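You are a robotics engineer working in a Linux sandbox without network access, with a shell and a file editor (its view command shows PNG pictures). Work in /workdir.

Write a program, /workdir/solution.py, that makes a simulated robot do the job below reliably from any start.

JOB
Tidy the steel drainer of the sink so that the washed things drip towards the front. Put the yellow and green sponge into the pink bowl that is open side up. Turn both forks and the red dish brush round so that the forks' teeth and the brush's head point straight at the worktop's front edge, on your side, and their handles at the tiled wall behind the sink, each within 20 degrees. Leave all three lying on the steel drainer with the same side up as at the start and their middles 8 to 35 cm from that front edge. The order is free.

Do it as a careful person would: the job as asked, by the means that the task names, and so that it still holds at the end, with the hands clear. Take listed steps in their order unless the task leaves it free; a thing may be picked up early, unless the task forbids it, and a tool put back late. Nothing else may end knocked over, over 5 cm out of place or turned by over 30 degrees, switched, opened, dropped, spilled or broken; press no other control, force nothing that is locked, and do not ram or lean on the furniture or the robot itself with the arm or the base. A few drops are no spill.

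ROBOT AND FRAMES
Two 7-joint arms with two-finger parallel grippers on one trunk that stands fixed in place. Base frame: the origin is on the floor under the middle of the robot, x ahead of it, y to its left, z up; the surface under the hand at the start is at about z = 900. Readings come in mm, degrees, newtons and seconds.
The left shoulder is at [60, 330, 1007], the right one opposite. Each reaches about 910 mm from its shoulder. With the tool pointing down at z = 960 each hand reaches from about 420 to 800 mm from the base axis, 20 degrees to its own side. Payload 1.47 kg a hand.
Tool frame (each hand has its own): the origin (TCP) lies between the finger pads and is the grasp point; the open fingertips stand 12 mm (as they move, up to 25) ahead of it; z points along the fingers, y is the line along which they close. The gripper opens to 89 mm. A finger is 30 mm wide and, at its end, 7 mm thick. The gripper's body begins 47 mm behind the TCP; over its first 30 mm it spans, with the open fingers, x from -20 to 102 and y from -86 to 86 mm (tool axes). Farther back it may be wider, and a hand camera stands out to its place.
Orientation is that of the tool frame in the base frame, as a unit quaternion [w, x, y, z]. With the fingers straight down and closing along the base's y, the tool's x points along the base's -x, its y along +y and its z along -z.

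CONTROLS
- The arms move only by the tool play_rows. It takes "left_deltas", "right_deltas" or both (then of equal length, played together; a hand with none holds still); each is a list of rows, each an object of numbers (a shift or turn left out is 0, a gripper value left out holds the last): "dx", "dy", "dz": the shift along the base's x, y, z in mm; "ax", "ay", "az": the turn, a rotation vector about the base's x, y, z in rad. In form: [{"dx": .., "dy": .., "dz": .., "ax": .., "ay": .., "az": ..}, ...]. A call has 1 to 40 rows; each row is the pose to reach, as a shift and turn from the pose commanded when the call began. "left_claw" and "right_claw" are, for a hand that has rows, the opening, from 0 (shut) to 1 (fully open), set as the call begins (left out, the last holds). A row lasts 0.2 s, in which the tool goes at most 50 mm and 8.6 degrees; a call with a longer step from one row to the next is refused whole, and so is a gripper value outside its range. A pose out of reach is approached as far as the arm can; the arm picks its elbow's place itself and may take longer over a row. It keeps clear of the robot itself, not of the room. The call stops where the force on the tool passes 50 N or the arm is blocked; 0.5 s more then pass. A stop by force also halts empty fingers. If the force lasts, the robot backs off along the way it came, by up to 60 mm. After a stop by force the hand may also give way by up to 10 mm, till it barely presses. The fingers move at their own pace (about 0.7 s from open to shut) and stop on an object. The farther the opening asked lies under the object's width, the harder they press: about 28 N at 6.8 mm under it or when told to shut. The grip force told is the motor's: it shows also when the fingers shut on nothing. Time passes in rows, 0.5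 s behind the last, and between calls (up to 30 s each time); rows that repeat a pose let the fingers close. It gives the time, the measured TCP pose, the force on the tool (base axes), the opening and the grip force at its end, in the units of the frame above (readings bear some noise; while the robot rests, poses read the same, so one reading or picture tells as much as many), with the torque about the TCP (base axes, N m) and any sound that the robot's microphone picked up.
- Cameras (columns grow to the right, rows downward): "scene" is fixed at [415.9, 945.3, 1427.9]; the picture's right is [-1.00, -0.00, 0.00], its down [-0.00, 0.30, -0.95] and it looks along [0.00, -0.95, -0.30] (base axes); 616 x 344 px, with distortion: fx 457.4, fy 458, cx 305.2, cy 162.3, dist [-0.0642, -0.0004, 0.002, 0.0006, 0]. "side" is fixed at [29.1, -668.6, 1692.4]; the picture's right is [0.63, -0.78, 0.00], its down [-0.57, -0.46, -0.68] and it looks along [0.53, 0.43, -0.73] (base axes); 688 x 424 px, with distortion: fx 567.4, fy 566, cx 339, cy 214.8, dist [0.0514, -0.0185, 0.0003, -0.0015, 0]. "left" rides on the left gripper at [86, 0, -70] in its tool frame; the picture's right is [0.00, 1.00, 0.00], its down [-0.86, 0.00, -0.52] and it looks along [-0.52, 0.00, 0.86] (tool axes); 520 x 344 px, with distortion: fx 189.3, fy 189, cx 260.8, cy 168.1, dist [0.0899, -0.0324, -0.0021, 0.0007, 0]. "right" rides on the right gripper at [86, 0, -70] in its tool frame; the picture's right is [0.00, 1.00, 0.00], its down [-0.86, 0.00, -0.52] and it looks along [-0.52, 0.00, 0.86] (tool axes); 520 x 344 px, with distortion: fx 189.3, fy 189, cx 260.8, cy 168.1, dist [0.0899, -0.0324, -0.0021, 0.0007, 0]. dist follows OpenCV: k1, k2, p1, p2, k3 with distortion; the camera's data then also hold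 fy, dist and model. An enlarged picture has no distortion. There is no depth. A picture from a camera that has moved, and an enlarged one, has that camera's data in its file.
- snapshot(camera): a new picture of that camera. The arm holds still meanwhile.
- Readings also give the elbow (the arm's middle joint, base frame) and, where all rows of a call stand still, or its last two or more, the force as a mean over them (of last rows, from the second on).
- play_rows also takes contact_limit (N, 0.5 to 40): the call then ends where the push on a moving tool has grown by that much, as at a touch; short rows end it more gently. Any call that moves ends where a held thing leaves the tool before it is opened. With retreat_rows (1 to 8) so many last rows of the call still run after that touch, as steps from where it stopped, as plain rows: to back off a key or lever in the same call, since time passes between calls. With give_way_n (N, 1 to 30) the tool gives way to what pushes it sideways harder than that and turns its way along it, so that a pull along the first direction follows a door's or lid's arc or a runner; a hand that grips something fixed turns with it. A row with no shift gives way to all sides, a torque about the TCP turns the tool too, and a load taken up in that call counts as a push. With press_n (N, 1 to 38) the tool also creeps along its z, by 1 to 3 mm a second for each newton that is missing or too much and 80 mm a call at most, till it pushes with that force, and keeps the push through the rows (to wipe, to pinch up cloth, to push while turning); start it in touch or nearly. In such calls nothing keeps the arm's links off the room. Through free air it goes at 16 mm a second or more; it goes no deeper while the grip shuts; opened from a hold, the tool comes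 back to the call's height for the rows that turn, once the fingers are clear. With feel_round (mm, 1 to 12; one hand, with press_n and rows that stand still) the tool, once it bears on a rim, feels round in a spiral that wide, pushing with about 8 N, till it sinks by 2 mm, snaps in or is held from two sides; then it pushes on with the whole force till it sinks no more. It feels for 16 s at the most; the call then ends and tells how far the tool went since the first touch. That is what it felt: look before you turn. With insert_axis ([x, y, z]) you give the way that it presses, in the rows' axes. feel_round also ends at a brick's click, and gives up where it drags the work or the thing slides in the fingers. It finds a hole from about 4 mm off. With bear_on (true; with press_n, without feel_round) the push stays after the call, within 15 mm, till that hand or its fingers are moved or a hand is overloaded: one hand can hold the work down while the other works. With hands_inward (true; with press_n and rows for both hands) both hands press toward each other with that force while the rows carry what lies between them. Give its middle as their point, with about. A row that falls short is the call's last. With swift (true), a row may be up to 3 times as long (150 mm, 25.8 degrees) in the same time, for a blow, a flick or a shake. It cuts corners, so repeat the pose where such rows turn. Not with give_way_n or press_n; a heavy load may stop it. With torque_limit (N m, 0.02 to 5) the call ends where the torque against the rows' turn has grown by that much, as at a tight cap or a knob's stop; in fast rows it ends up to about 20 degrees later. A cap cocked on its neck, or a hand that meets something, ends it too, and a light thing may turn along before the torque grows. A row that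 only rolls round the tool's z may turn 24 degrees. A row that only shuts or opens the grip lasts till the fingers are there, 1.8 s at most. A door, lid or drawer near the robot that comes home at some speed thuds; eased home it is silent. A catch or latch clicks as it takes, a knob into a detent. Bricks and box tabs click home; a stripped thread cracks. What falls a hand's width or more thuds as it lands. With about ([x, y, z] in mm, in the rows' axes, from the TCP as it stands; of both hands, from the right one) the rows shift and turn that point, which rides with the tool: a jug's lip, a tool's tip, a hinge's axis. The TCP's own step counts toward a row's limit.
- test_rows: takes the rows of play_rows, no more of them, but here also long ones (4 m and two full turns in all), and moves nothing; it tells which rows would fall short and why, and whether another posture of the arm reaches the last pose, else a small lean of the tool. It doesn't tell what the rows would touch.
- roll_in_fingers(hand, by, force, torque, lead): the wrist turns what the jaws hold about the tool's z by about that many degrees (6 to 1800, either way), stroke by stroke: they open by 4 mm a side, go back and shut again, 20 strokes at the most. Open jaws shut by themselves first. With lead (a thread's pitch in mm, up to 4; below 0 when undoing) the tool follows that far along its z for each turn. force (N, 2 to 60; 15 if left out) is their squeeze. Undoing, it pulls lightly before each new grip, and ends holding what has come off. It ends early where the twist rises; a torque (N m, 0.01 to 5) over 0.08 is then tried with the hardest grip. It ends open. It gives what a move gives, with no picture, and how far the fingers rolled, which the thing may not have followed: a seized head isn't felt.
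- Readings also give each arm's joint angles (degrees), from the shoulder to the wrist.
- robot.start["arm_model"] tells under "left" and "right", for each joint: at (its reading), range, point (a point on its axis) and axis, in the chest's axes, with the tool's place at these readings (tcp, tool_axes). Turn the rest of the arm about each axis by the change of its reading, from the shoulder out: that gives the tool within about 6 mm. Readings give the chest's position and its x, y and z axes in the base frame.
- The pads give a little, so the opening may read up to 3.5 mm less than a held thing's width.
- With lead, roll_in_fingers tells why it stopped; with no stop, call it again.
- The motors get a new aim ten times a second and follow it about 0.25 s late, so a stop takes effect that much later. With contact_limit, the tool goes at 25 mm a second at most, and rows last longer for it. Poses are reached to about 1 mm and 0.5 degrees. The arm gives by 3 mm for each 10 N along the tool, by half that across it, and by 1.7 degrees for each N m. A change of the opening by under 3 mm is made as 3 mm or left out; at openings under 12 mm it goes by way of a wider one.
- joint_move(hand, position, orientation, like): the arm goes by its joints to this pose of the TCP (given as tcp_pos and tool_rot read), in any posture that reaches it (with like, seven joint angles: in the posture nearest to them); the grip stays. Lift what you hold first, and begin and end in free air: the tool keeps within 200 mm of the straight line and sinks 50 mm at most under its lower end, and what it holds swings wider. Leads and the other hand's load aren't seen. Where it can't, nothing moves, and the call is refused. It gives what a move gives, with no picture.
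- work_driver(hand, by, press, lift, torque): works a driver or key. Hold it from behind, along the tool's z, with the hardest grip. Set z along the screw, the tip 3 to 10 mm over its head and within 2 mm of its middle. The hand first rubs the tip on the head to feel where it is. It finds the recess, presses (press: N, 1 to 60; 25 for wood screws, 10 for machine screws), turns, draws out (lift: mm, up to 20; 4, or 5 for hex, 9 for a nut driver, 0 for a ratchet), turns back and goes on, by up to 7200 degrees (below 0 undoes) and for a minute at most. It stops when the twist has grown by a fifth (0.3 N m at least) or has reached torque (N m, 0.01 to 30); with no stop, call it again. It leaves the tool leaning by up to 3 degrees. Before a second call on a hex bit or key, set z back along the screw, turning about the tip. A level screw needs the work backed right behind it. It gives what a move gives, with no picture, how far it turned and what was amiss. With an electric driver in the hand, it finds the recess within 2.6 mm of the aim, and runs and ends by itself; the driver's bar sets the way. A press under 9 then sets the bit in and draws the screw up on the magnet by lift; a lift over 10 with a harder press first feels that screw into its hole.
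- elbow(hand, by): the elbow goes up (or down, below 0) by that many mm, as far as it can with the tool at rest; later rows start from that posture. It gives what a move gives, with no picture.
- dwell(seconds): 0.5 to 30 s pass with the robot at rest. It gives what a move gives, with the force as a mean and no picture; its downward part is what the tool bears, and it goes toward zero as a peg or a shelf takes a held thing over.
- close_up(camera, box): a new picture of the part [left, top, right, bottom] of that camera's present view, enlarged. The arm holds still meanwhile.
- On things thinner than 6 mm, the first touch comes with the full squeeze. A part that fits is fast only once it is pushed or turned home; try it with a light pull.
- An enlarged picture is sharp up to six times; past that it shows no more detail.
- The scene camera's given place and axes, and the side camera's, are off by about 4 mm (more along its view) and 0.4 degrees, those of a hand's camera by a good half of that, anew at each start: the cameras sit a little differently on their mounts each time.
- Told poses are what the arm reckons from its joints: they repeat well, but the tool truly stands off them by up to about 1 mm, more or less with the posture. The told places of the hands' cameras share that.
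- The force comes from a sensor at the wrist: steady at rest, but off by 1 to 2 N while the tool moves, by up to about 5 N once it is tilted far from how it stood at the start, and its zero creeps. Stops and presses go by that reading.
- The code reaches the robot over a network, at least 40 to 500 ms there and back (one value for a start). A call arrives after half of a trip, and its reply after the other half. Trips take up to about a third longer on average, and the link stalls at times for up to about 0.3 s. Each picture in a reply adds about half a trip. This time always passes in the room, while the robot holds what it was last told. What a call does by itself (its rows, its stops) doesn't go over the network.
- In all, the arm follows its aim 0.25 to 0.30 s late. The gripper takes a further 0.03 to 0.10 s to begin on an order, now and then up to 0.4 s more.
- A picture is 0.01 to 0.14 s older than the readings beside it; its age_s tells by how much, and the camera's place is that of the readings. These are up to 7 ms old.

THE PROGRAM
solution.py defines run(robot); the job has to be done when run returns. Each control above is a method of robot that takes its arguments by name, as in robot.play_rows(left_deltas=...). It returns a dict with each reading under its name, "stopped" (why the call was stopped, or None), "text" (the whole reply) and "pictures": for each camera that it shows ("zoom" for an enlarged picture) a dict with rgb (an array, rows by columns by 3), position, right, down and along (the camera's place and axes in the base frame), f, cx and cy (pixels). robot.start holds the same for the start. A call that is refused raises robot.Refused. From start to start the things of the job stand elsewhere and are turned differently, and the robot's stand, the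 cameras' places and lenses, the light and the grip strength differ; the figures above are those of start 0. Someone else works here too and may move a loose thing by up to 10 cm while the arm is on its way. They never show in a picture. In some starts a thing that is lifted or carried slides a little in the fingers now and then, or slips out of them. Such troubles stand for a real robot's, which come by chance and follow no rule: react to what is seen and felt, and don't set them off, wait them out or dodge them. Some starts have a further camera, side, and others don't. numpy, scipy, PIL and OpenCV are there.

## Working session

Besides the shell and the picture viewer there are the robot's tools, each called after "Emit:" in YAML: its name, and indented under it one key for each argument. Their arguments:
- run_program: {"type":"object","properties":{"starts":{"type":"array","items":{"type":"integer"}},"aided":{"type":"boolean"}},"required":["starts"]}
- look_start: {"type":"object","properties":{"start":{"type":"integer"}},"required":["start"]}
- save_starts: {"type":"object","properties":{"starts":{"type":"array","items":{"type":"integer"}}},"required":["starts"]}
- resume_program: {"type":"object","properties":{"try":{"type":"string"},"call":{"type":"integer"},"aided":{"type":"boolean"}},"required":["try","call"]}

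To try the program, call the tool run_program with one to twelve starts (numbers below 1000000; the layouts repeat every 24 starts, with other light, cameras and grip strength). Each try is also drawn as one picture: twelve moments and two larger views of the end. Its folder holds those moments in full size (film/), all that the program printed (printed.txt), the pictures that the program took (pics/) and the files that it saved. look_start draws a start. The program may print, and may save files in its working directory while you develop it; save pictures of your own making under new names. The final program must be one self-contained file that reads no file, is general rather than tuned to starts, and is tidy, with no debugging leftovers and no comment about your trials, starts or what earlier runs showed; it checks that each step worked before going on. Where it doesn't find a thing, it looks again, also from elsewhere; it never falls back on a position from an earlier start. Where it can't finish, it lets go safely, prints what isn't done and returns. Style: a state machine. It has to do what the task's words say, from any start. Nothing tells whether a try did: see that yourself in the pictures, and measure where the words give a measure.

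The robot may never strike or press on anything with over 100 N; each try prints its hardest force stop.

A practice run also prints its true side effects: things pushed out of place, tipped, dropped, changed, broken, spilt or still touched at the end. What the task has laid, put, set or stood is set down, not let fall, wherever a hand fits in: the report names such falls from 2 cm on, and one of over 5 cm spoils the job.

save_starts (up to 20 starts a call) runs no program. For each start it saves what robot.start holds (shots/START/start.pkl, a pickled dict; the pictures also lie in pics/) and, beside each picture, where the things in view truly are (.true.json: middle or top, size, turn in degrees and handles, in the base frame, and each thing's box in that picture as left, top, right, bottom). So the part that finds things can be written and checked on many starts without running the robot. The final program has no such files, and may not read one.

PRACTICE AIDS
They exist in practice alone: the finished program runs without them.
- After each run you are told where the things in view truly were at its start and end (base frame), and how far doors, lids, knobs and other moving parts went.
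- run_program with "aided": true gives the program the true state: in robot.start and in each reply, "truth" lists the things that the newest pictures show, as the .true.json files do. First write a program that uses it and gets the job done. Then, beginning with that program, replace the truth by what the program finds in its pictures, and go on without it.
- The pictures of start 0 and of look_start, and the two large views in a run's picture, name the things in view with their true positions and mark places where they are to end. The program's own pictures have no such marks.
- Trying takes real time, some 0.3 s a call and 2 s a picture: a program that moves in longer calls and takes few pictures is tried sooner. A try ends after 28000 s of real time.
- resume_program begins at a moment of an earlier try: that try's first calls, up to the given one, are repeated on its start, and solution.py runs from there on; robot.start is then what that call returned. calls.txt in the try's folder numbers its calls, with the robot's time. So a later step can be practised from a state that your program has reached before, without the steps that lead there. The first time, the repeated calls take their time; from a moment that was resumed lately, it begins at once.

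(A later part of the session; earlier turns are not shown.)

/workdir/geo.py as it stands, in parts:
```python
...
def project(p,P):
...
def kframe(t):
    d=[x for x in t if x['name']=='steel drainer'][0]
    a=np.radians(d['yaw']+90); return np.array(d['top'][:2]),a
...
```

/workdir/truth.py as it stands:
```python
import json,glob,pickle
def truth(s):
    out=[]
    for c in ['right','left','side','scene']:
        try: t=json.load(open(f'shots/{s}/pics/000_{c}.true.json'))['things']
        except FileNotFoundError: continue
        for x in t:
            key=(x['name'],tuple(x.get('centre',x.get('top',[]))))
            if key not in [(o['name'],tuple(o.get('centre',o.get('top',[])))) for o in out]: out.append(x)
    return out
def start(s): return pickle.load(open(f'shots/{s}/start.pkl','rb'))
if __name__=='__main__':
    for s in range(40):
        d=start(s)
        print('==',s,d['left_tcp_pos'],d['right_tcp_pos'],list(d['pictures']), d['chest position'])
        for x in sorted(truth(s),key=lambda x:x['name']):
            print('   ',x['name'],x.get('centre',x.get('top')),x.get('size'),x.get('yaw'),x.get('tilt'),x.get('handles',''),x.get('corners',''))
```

Emit:
run_program:
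  starts: [0]
  aided: true

```text
start 0: the program ran to its end; ended at 55 s after 51 calls; force stops 0; side effects: none; picture: runs/004_start0/film.png
truly, at the start (base frame, mm): sponge middle [335.0, -217.0, 918.0]; mixing bowl middle [715.0, -335.0, 941.0], turned -163.0 degrees; fork middle [425.0, -135.0, 906.0], turned -90.0 degrees; steel drainer top [500.0, -270.0, 902.0], turned -90.0 degrees; fork middle [415.0, -300.0, 906.0], turned -90.0 degrees; dish brush middle [394.0, -380.0, 921.0], turned 0.0 degrees; dish soap bottle middle [504.0, -490.0, 1000.0], turned -90.0 degrees
truly, at the end (base frame, mm): sponge middle [335.0, -217.0, 918.0]; mixing bowl middle [715.0, -335.0, 941.0], turned -163.0 degrees; fork middle [425.0, -135.0, 906.0], turned -90.0 degrees; steel drainer top [500.0, -270.0, 902.0], turned -90.0 degrees; fork middle [415.0, -300.0, 906.0], turned -90.0 degrees; dish brush middle [394.0, -380.0, 921.0], turned 0.0 degrees; dish soap bottle middle [504.0, -490.0, 1000.0], turned -90.0 degrees
truly, parts that move: filter tap lever turns from 0 (shut) to 60 (open) degrees: -0 at the start, -0 to -0 on the way, -0 at the end
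, -94.8, 40.0, 116.6, 67.1, 135.9, 147.4] t 52.2 []
go [ 394. -380. 1000.] -> [ 407.7 -390.3 1042.7] stop None F [-0.2, 0.2, -0.2] open 88.8 q [-124.6, -91.1, 42.6, 119.3, 62.2, 130.6, 135.4] t 53.6 []
19 right (344, 520, 3) {'position': array([ 333.5, -347.5, 1114. ]), 'right': array([ 0.4925,  0.8703, -0.0102]), 'down': array([ 0.7504, -0.4186,  0.5115]), 'along': array([ 0.4409, -0.2596, -0.8592]), 'f': 189.3, 'cx': 260.8, 'cy': 168.1, 'fy': 189.0, 'dist': array([ 0.0899, -0.0324, -0.0021,  0.0007,  0.    ]), 'model': 'radial', 'age_s': 0.018}
20 zoom (420, 688, 3) {'position': array([  29.1, -668.6, 1692.4]), 'right': array([ 0.6314, -0.7754,  0.    ]), 'down': array([-0.5667, -0.4615, -0.6826]), 'along': array([ 0.5293,  0.431 , -0.7308]), 'f': 1409.1, 'cx': 341.3, 'cy': -62.8, 'age_s': 0.061}
21 zoom (346, 616, 3) {'position': array([ 415.9,  945.3, 1427.9]), 'right': array([-1.    , -0.0023,  0.    ]), 'down': array([-7.000e-04,  2.996e-01, -9.541e-01]), 'along': array([ 0.0022, -0.9541, -0.2996]), 'f': 1980.0, 'cx': 265.5, 'cy': 9.8, 'age_s': 0.115}
{'stopped': None, 'text': 'right hand would fall short: row 1, 2 (row 1: joint 7 at its end (1 is at the shoulder); short by 134.0 mm and 0.0 degrees; another posture of the arm reaches the last pose)', 'right hand would fall short': 'row 1, 2 (row 1: joint 7 at its end (1 is at the shoulder); short by 134.0 mm and 0.0 degrees; another posture of the arm reaches the last pose)', 'truth': [{'name': 'sponge', 'centre': [335.0, -217.0, 918.0], 'corners': [[376.0, -253.0, 906.0], [353.0, -166.0, 905.0], [294.0, -182.0, 929.0], [317.0, -268.0, 929.0]], 'top_z': 935.0}, {'name': 'mixing bowl', 'centre': [715.0, -335.0, 941.0], 'size': [190.0, 181.0, 78.0], 'yaw': -163.0, 'tilt': 0, 'foot_top_z': [902.0, 980.0]}, {'name': 'fork',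 'centre': [425.0, -135.0, 906.0], 'size': [23.0, 192.0, 7.0], 'yaw': -90.0, 'tilt': 0, 'foot_top_z': [902.0, 909.0]}, {'name': 'steel drainer', 'top': [500.0, -270.0, 902.0], 'size': [320.0, 280.0], 'yaw': -90.0}, {'name': 'fork', 'centre': [415.0, -300.0, 906.0], 'size': [23.0, 192.0, 7.0], 'yaw': -90.0, 'tilt': 0, 'foot_top_z': [902.0, 909.0]}, {'name': 'dish brush', 'centre': [394.0, -380.0, 921.0], 'size': [250.0, 50.0, 39.0], 'yaw': 0.0, 'tilt': 1, 'foot_top_z': [900.0, 942.0], 'handles': [[329.0, -381.0, 914.0]]}, {'name': 'dish soap bottle', 'centre': [504.0, -490.0, 1000.0], 'size': [68.0, 48.0, 200.0], 'yaw': -90.0, 'tilt': 0, 'foot_top_z': [900.0, 1100.0]}], 'pictures': {}}
```

```bash
cd /workdir; ls runs/004_start0 runs/004_start0/pics | head -40; grep -v "^[0-9]* \(right\|zoom\|side\)" runs/004_start0/printed.txt | cut -c1-260 | head -150
```

```text
runs/004_start0:
calls.txt
film
film.png
pics
pics.pkl
printed.txt
solution.py

runs/004_start0/pics:
000_left.json
000_left.png
000_right.json
000_right.png
000_scene.json
000_scene.png
000_side.json
000_side.png
002_right.json
002_right.png
003_zoom.json
003_zoom.png
004_zoom.json
004_zoom.png
006_right.json
006_right.png
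009_right.json
009_right.png
011_right.json
011_right.png
013_right.json
013_right.png
016_right.json
016_right.png
019_right.json
019_right.png
020_zoom.json
020_zoom.png
032_right.json
032_right.png
go [ 420. -290. 1150.] -> [ 420.  -290.5 1149.7] stop None F [-0.8, -1.3, 0.7] open 88.8 q [-116.1, -20.1, 103.6, 76.3, 13.9, 129.0, 168.8] t 1.9 []
time_s: 1.9
left_tcp_pos: [319.2, -31.4, 1228.1]
left_tool_rot: [0.0, 0.0, 1.0, 0.0]
left_wrist_force: [-0.3, -0.3, -0.1]
left_wrist_torque: [0.03, -0.03, 0.0]
left_opening: 88.8
left_finger_force: 0.2
left_joint angles: [43.7, 2.6, 11.2, 69.9, -0.5, 107.6, -125.2]
left_elbow: [99.9, 278.0, 1296.9]
right_tcp_pos: [420.0, -290.5, 1149.7]
right_tool_rot: [-0.268, 0.0, 0.963, 0.001]
right_wrist_force: [-0.8, -1.3, 0.7]
right_wrist_torque: [0.16, -0.13, -0.1]
right_opening: 88.8
right_finger_force: 0.1
right_joint angles: [-116.1, -20.1, 103.6, 76.3, 13.9, 129.0, 168.8]
right_elbow: [155.0, -251.9, 1278.0]
right joints allow a turn about the tool's z of: [20.0, -360.0]
chest position: [0.0, -0.1, 1006.9]
chest axes: [[1.0, 0.0001, 0.0001], [-0.0001, 1.0, 0.0], [-0.0001, 0.0, 1.0]]
dict_keys(['stopped', 'text', 'time_s', 'left_tcp_pos', 'left_tool_rot', 'left_wrist_force', 'left_wrist_torque', 'left_opening', 'left_finger_force', 'left_joint angles', 'left_elbow', 'right_tcp_pos', 'right_tool_rot', 'right_wrist_force', 'right_wrist_torqu
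taken
2.05 times; it has an f, cx and cy of its own
go [ 450. -270. 1100.] -> [ 450.2 -270.8 1100.1] stop None F [0.1, -0.5, 0.1] open 88.8 q [-65.2, -34.1, 53.1, 110.2, 26.9, 91.6, 163.8] t 4.5 []
go [ 450. -270. 1100.] -> [ 450.4 -269.9 1099.7] stop None F [0.1, -0.2, 0.1] open 88.8 q [-89.8, -58.1, 54.5, 107.1, 46.7, 108.3, 175.1] t 6.5 []
go [ 450. -270. 1100.] -> [ 450.3 -269.9 1099.7] stop None F [0.0, -0.2, 0.0] open 88.8 q [-89.7, -58.0, 54.5, 107.1, 46.7, 108.2, 175.1] t 7.8 []
go [ 500. -270. 1100.] -> [ 499.7 -269.3 1100.1] stop None F [0.9, 1.1, -0.1] open 88.8 q [-82.7, -75.3, 48.1, 128.1, 71.3, 87.6, 169.3] t 9.7 []
go [ 560. -230. 1000.] -> [ 560.  -229.9 1000.8] stop None F [0.1, 0.2, 0.1] open 88.8 q [-116.4, -88.1, 55.1, 96.4, 83.2, 124.5, 174.7] t 12.1 []
go [ 560. -230.  935.] -> [ 560.  -230.   935.1] stop None F [-0.1, -0.1, 0.1] open 88.8 q [-112.5, -95.2, 60.0, 104.2, 87.9, 120.3, 174.2] t 14.4 []
go [ 560. -230.  900.] -> [ 560.1 -229.6  914.1] stop stopped in row 9 (right hand): the force on the tool changed by as much as was asked; the commanded pose now lies on the row's line, as far along as the tool got F [0.1, 0.1, 0.8] open 88.8 q [-111.1, -96.8
time_s: 16.9
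left_tcp_pos: [319.2, -31.6, 1228.0]
left_tool_rot: [0.0, 0.0, 1.0, 0.0]
left_wrist_force: [-0.5, -0.2, -0.1]
left_wrist_torque: [0.03, -0.06, 0.01]
left_opening: 88.8
left_finger_force: 0.1
left_joint angles: [43.7, 2.6, 11.2, 69.9, -0.5, 107.6, -125.2]
left_elbow: [99.9, 278.0, 1296.9]
right_tcp_pos: [560.1, -229.6, 914.1]
right_tool_rot: [0.0, 0.26, 0.966, 0.0]
right_wrist_force: [0.1, 0.1, 0.8]
right_wrist_torque: [0.01, 0.0, -0.01]
right_opening: 88.8
right_finger_force: 0.8
right_joint angles: [-111.1, -96.8, 62.3, 106.1, 89.1, 118.5, 174.4]
right_elbow: [209.0, -73.0, 997.1]
right joints allow a turn about the tool's z of: [0.0, -350.0]
chest position: [0.0, -0.1, 1006.9]
chest axes: [[1.0, 0.0, 0.0], [0.0, 1.0, 0.0], [0.0, 0.0, 1.0]]
stopped in row 9 (right hand): the force on the tool changed by as much as was asked; the commanded pose now lies on the row's line, as far along as the tool got
go [ 560. -230.  935.] -> [ 559.9 -230.   935.3] stop None F [0.2, -0.2, -0.1] open 70.8 q [-112.0, -94.3, 60.8, 104.2, 87.0, 119.4, 174.2] t 19.3 []
go [ 560. -230.  900.] -> [ 559.8 -230.   920.2] stop stopped in row 7 (right hand): the force on the tool changed by as much as was asked; the commanded pose now lies on the row's line, as far along as the tool got F [0.1, 0.3, 0.6] open 70.8 q [-111.0, -95.3
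go [ 560. -230.  935.] -> [ 560.1 -229.8  934.5] stop None F [0.1, 0.0, -0.1] open 52.8 q [-111.6, -93.7, 61.4, 104.3, 86.4, 118.6, 174.3] t 23.2 []
go [ 560. -230.  900.] -> [ 559.9 -229.9  924.2] stop stopped in row 6 (right hand): the force on the tool changed by as much as was asked; the commanded pose now lies on the row's line, as far along as the tool got F [0.0, -0.3, 0.4] open 52.8 q [-110.9, -94.
go [ 560. -230.  935.] -> [ 559.9 -230.9  934.9] stop None F [0.0, -0.3, -0.2] open 40.0 q [-111.4, -93.1, 61.8, 104.2, 85.9, 118.1, 174.3] t 26.8 []
go [ 560. -230.  900.] -> [ 559.9 -230.8  926. ] stop stopped in row 5 (right hand): the force on the tool changed by as much as was asked; the commanded pose now lies on the row's line, as far along as the tool got F [0.1, 0.0, 0.6] open 40.0 q [-110.8, -93.7
go [ 560. -230.  935.] -> [ 560.3 -229.5  934.9] stop None F [0.1, -0.2, -0.2] open 26.7 q [-111.2, -92.6, 62.2, 104.1, 85.6, 117.6, 174.5] t 30.2 []
go [ 560. -230.  900.] -> [ 560.7 -229.8  926.8] stop stopped in row 5 (right hand): the force on the tool changed by as much as was asked; the commanded pose now lies on the row's line, as far along as the tool got F [0.0, -0.1, 0.3] open 26.7 q [-110.6, -93.
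go [ 560. -230.  935.] -> [ 559.4 -229.5  935.2] stop None F [0.0, -0.2, -0.3] open 18.1 q [-110.8, -92.2, 62.6, 104.3, 85.1, 117.1, 174.4] t 34.3 []
go [ 560. -230.  900.] -> [ 559.8 -229.8  927. ] stop stopped in row 5 (right hand): the force on the tool changed by as much as was asked; the commanded pose now lies on the row's line, as far along as the tool got F [0.3, -0.2, 0.3] open 18.1 q [-110.3, -92.
go [ 560. -230.  935.] -> [ 559.6 -230.2  934.9] stop None F [0.1, -0.1, -0.1] open 8.0 q [-110.6, -91.7, 63.0, 104.3, 84.7, 116.6, 174.5] t 37.8 []
go [ 560. -230.  900.] -> [ 559.5 -229.5  926.6] stop stopped in row 5 (right hand): the force on the tool changed by as much as was asked; the commanded pose now lies on the row's line, as far along as the tool got F [-0.2, -0.3, 0.4] open 8.0 q [-110.0, -92.
go [ 560. -230.  935.] -> [ 560.6 -230.6  934.8] stop None F [0.0, -0.2, -0.4] open 0.0 q [-110.5, -91.2, 63.4, 104.1, 84.3, 116.1, 174.5] t 41.3 []
go [ 560. -230.  900.] -> [ 560.6 -230.6  926.1] stop stopped in row 5 (right hand): the force on the tool changed by as much as was asked; the commanded pose now lies on the row's line, as far along as the tool got F [0.1, -0.2, 0.2] open 0.0 q [-109.9, -91.7
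time_s: 43.0
left_tcp_pos: [319.2, -31.6, 1228.0]
left_tool_rot: [0.0, 0.0, 1.0, 0.0]
left_wrist_force: [-0.4, -0.3, -0.1]
left_wrist_torque: [0.04, -0.05, 0.0]
left_opening: 88.8
left_finger_force: 0.0
left_joint angles: [43.7, 2.6, 11.2, 69.9, -0.5, 107.6, -125.2]
left_elbow: [99.9, 278.0, 1296.9]
right_tcp_pos: [560.6, -230.6, 926.1]
right_tool_rot: [0.0, 0.26, 0.966, 0.0]
right_wrist_force: [0.1, -0.2, 0.2]
right_wrist_torque: [0.01, 0.02, 0.0]
right_opening: 0.0
right_finger_force: 22.6
right_joint angles: [-109.9, -91.7, 64.4, 104.9, 84.7, 115.2, 174.5]
right_elbow: [205.1, -69.9, 1021.0]
right joints allow a turn about the tool's z of: [0.0, -330.0]
chest position: [0.0, -0.1, 1006.9]
chest axes: [[1.0, 0.0, 0.0], [0.0, 1.0, 0.0], [0.0, 0.0, 1.0]]
stopped in row 5 (right hand): the force on the tool changed by as much as was asked; the commanded pose now lies on the row's line, as far along as the tool got
go [ 560. -230. 1000.] -> [ 559.6 -230.3 1000.1] stop None F [-0.2, -0.2, -0.3] open 40.0 q [-113.6, -84.3, 58.7, 96.9, 79.3, 120.1, 175.2] t 44.9 []
go [ 425. -135. 1000.] -> [ 438.4 -144.6  998.8] stop None F [0.1, -0.4, 0.2] open 40.0 q [-114.6, -111.9, 28.9, 113.7, 91.5, 153.2, 175.4] t 46.7 []
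go [ 425. -135.  950.] -> [ 437.9 -145.   992.4] stop None F [0.2, -0.3, 0.1] open 40.0 q [-114.0, -112.8, 29.5, 114.6, 91.8, 152.9, 175.4] t 48.0 []
go [ 415. -300.  950.] -> [ 428.  -310.3  992.5] stop None F [-0.1, -0.1, -0.2] open 40.0 q [-115.0, -102.1, 44.1, 124.0, 71.9, 134.4, 148.2] t 50.4 []
go [ 415. -300. 1000.] -> [ 427.9 -310.2 1043.2] stop None F [0.1, -0.3, -0.1] open 40.0 q [-117.9, -94.8, 40.0, 116.6, 67.1, 135.9, 147.4] t 52.2 []
go [ 394. -380. 1000.] -> [ 407.7 -390.3 1042.7] stop None F [-0.2, 0.2, -0.2] open 88.8 q [-124.6, -91.1, 42.6, 119.3, 62.2, 130.6, 135.4] t 53.6 []
{'stopped': None, 'text': 'right hand would fall short: row 1, 2 (row 1: joint 7 at its end (1 is at the shoulder); short by 134.0 mm and 0.0 degrees; another posture of the arm reaches the last pose)', 'right hand would fall short': 'row 1, 2 (row 1: joint 7 
```

View /workdir/runs/004_start0/film.png

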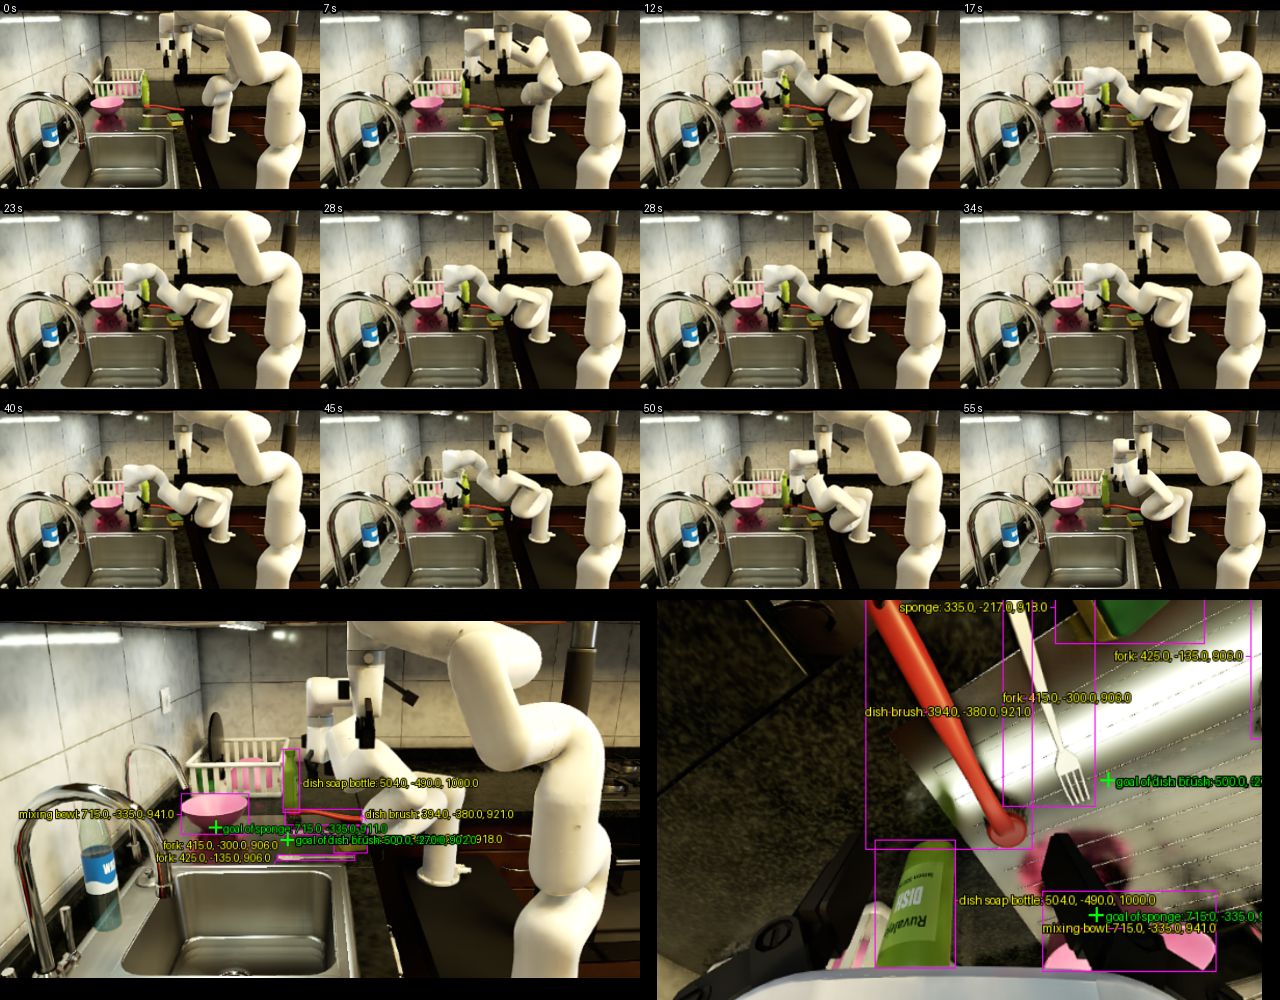

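```bash
cd /workdir; cat > tile.py <<'E'
import cv2,numpy as np,pickle,sys
def tile(ims,name,cols=3,labels=None):
    H=max(i.shape[0] for i in ims);W=max(i.shape[1] for i in ims)
    rows=(len(ims)+cols-1)//cols
    o=np.zeros((rows*H,cols*W,3),np.uint8)
    for k,i in enumerate(ims):
        if i.ndim==2: i=np.repeat(i[...,None],3,2)
        i=np.ascontiguousarray(i[...,::-1]).copy()
        cv2.putText(i,str(k if labels is None else labels[k]),(5,20),0,0.6,(0,255,255),2)
        o[k//cols*H:k//cols*H+i.shape[0],k%cols*W:k%cols*W+i.shape[1]]=i
    cv2.imwrite(name,o)
E
python3 -c "
from tile import *
P=pickle.load(open('runs/004_start0/pics.pkl','rb'))
ix=[0,1,2,8,9,10,11,20,21]
tile([P[i]['rgb'] for i in ix],'view/a.png',3,ix)
for i in ix: print(i,P[i]['rgb'].shape,P[i]['f'],P[i]['cx'],P[i]['cy'])
"; stat -c '%y %n' runs/004_start0/solution.py runs/004_start0/film.png solution.py; cat runs/004_start0/calls.txt | head -5
```

```text
0 (344, 520, 3) 189.3 260.8 168.1
1 (347, 520, 3) 387.2 261.7 165.1
2 (347, 520, 3) 661.2 297.1 235.0
8 (344, 520, 3) 189.3 260.8 168.1
9 (420, 688, 3) 2380.1 193.1 146.3
10 (344, 520, 3) 189.3 260.8 168.1
11 (420, 688, 3) 2380.1 193.1 146.3
20 (420, 688, 3) 1409.1 341.3 -62.8
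21 (346, 616, 3) 1980.0 265.5 9.8
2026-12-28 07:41:24.329314520 +0000 runs/004_start0/solution.py
1970-01-01 00:00:00.000000000 +0000 runs/004_start0/film.png
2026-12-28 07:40:49.913392704 +0000 solution.py
1 1.9 s play_rows
2 2.1 s snapshot
3 2.4 s close_up
4 2.8 s close_up
5 4.5 s play_rows
```

View /workdir/view/a.png

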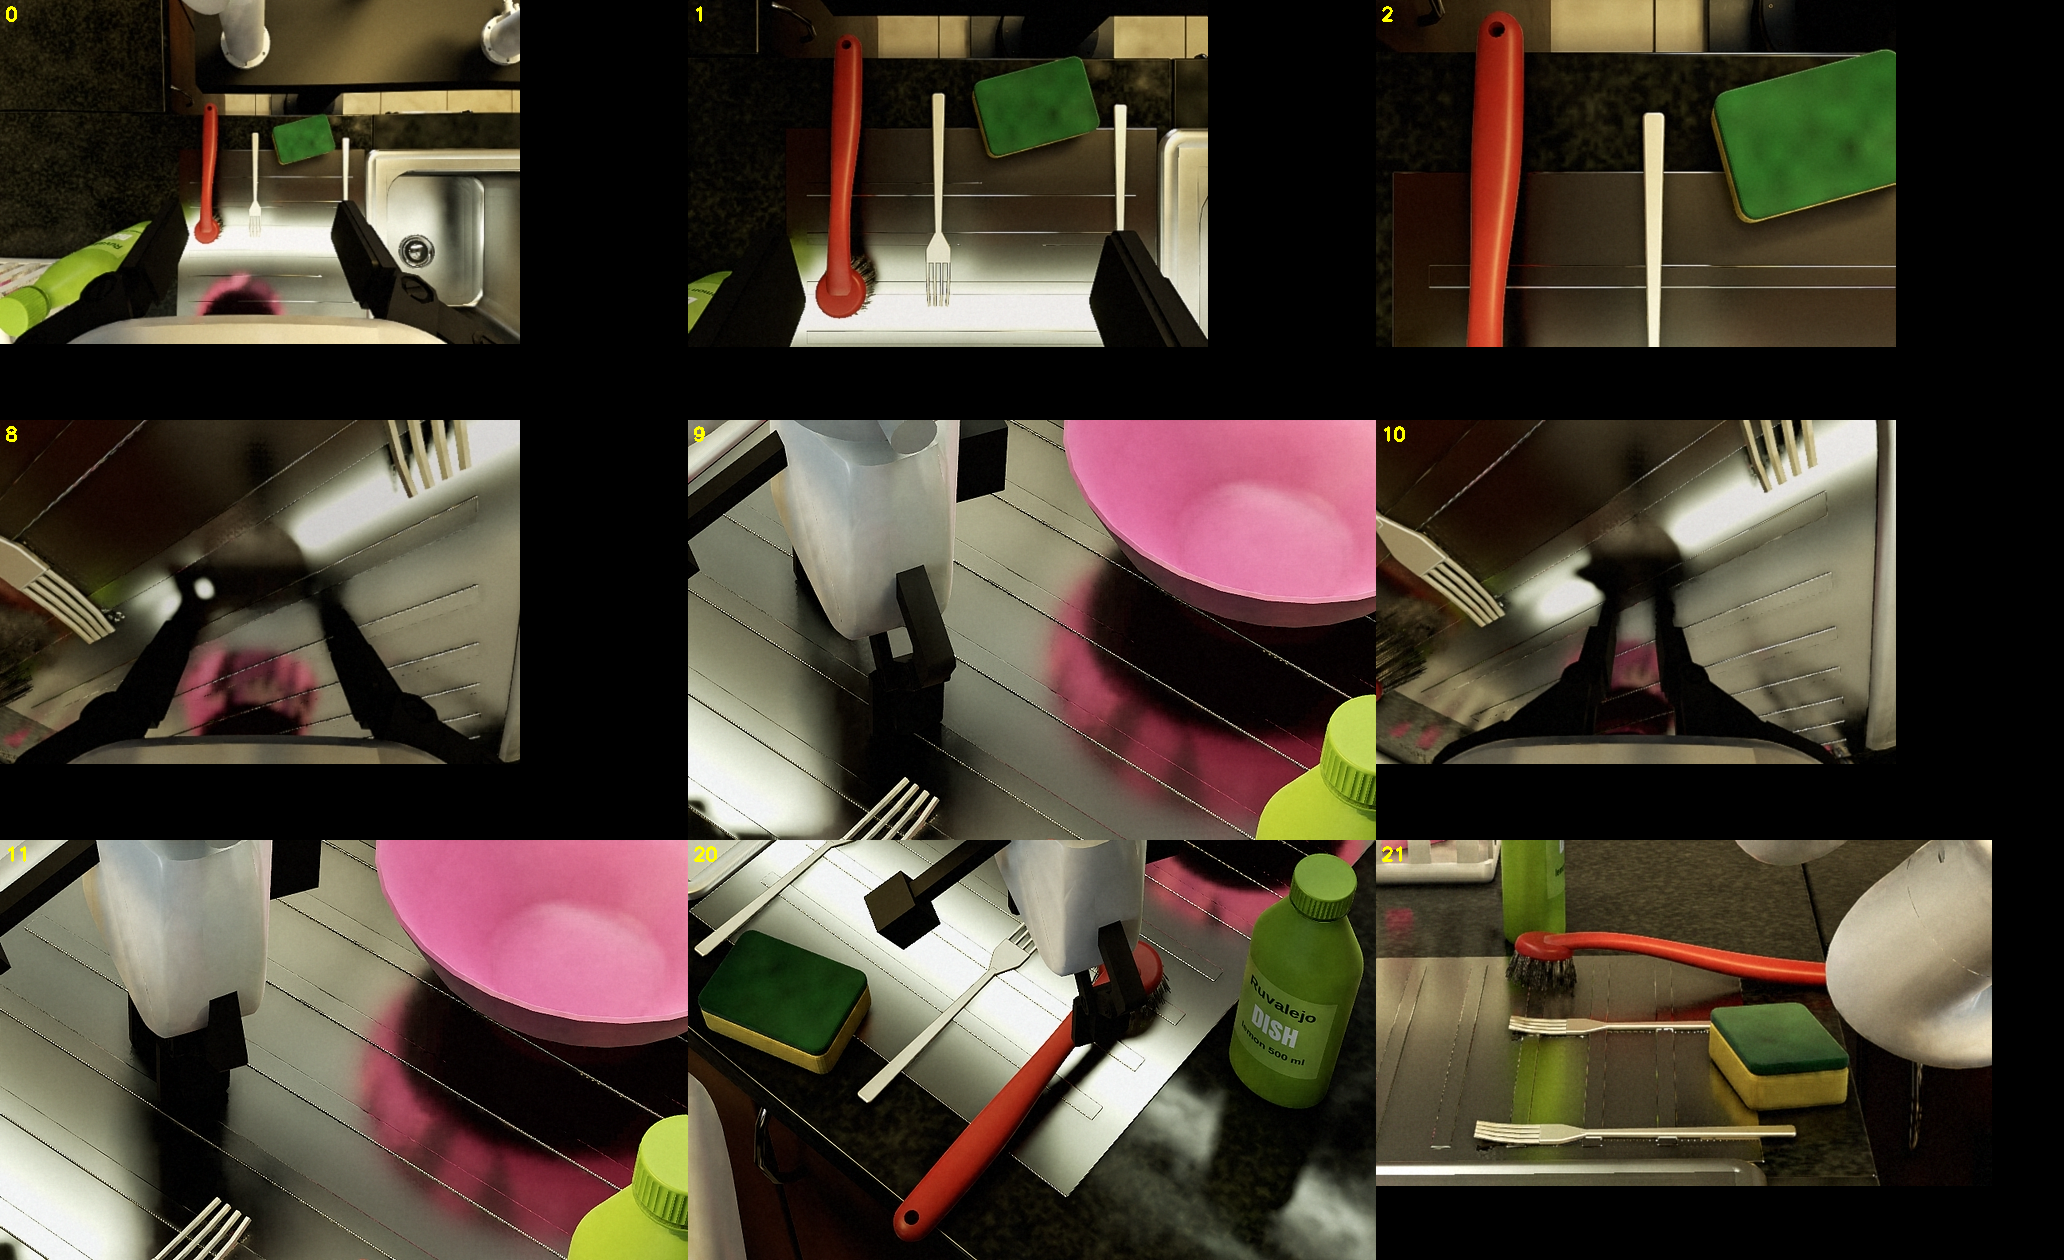

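```bash
cd /workdir; cat > vplane.py <<'E'
from geo import *
from tile import tile
def K2B(o,a,P):
    P=np.asarray(P,float);c,s=np.cos(a),np.sin(a)
    return np.stack([o[0]+c*P[...,0]-s*P[...,1],o[1]+s*P[...,0]+c*P[...,1],P[...,2]],-1)
def crop(s,cam,ctr,half=220,scale=None,curve=None,out=500):
    d=start(s);p=d['pictures'][cam];o,a=kframe(truth(s))
    u,v,ok=project(p,K2B(o,a,ctr))
    if not ok: return None
    dist=np.linalg.norm(K2B(o,a,ctr)-p['position']); h=half*p['f']/dist; k=out/2/h
    M=np.array([[k,0,out/2-k*u],[0,k,out/2-k*v]],float)
    im=cv2.warpAffine(np.ascontiguousarray(p['rgb']),M,(out,out),flags=cv2.INTER_CUBIC)
    if curve is not None:
        cu,cv_,ok=project(p,K2B(o,a,curve))
        for x,y in zip(cu,cv_): cv2.circle(im,(int(k*x+M[0,2]),int(k*y+M[1,2])),2,(255,0,0),-1)
    return im
if __name__=='__main__':
    hd=np.radians(135);r=80;top=1125
    base=np.array([345,140.])
    e=np.array([np.cos(hd),np.sin(hd)])
    c=[[*base,z] for z in range(902,top,30)]+[[*(base+e*r*(1-np.cos(t))),top+r*np.sin(t)] for t in np.linspace(0,2.7,10)]
    L=[(2,'scene'),(6,'scene'),(8,'scene'),(1,'scene'),(10,'scene'),(21,'scene'),(21,'side'),(3,'side'),(7,'scene')]
    ims=[crop(s,cm,[300,180,1060],curve=np.array(c)) for s,cm in L]
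    tile([i for i in ims if i is not None],'view/a.png',3,[l for l,i in zip(L,ims) if i is not None])
E
python3 vplane.py
```

```text
(no output)
```

View /workdir/view/a.png

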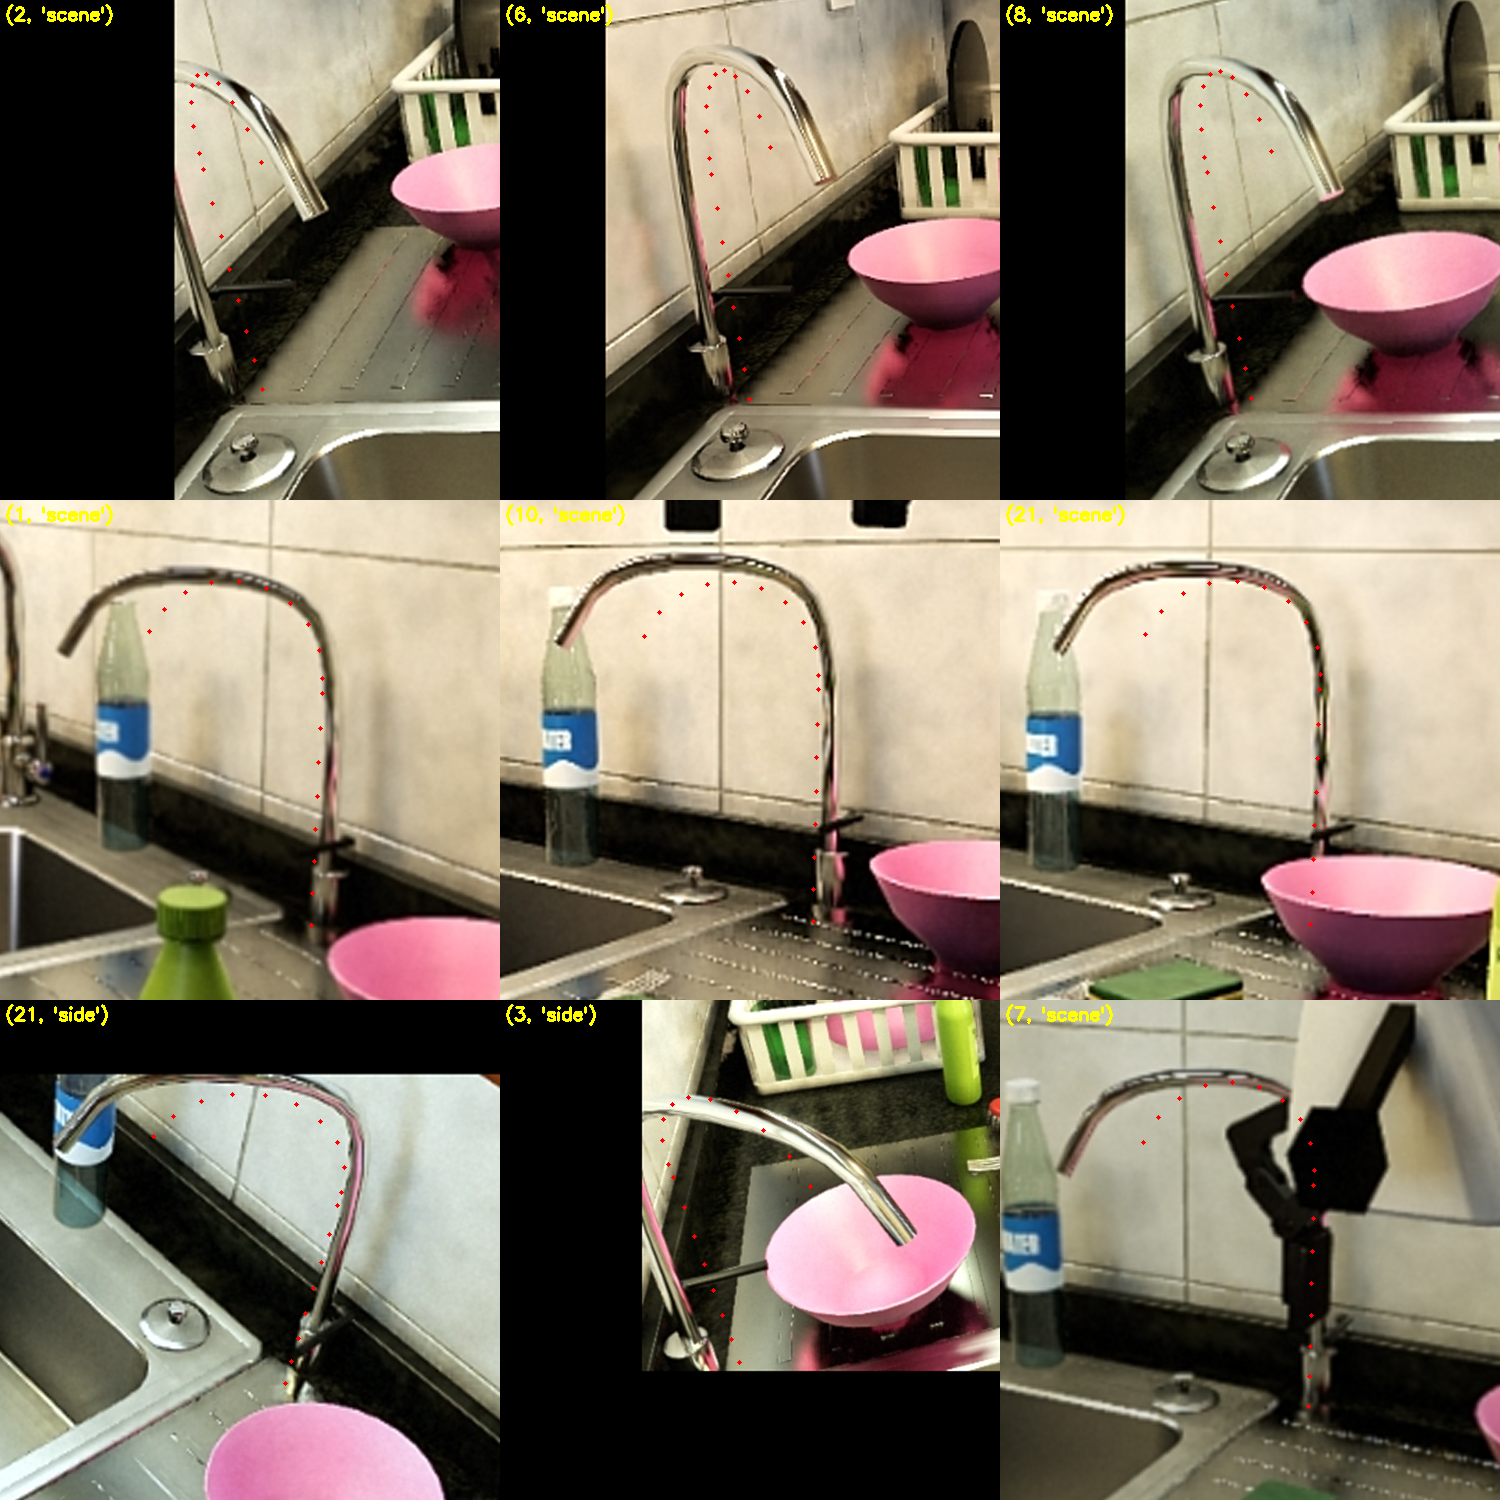

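```bash
cd /workdir; cat > tri.py <<'E'
from vplane import *
from scipy.optimize import least_squares
L=[(2,'scene'),(6,'scene'),(8,'scene'),(1,'scene'),(10,'scene'),(21,'scene'),(21,'side'),(3,'side'),(7,'scene')]
def obs(i,x,y):
    s,cam=L[i];d=start(s);p=d['pictures'][cam];o,a=kframe(truth(s));ctr=[300,180,1060]
    u,v,ok=project(p,K2B(o,a,ctr));dist=np.linalg.norm(K2B(o,a,ctr)-p['position']); k=250/(220*p['f']/dist)
    return p,o,a,np.array([(x-500*(i%3)-250)/k+u,(y-500*(i//3)-250)/k+v])
def tri(pts):
    O=[obs(*q) for q in pts]
    r=least_squares(lambda P:np.concatenate([np.array(project(p,K2B(o,a,P))[:2])-uv for p,o,a,uv in O]),[300,180,1000])
    return r.x.round(),np.abs(r.fun).max().round(1)
print('tip',tri([(0,314,215),(1,825,180),(2,1330,195),(3,65,652),(4,562,642),(5,1060,650),(6,62,1148)]))
print('lever',tri([(0,292,285),(1,790,290),(4,860,818),(3,352,842),(7,767,1265)]))
print('collar',tri([(1,712,345),(4,830,853),(3,330,873),(0,212,345)]))
print('top',tri([(1,728,52),(4,700,558),(3,190,573),(2,1222,65)]))
E
python3 tri.py
python3 -c "
from vplane import *
c=[[u,v,z] for (u,z) in [(70,1470),(70,1600),(400,1470),(400,902),(400,965),(230,1470)] for v in range(-700,700,50)]
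ims=[]
for s,cm in [(0,'scene'),(11,'scene'),(4,'scene'),(22,'scene'),(19,'side'),(11,'side'),(28,'side'),(36,'side'),(4,'side')]:
    d=start(s);p=d['pictures'][cm];o,a=kframe(truth(s));im=np.ascontiguousarray(p['rgb']).copy()
    u,v,ok=project(p,K2B(o,a,c))
    for x,y in zip(u[ok],v[ok]): cv2.circle(im,(int(x),int(y)),1,(255,0,0),-1)
    ims.append(im)
tile(ims,'view/a.png')
"
```

```text
tip (array([ 182.,  295., 1145.]), np.float64(3.9))
lever (array([318.,  94., 985.]), np.float64(10.3))
collar (array([371., 144., 955.]), np.float64(3.2))
top (array([ 272.,  224., 1218.]), np.float64(3.5))
```

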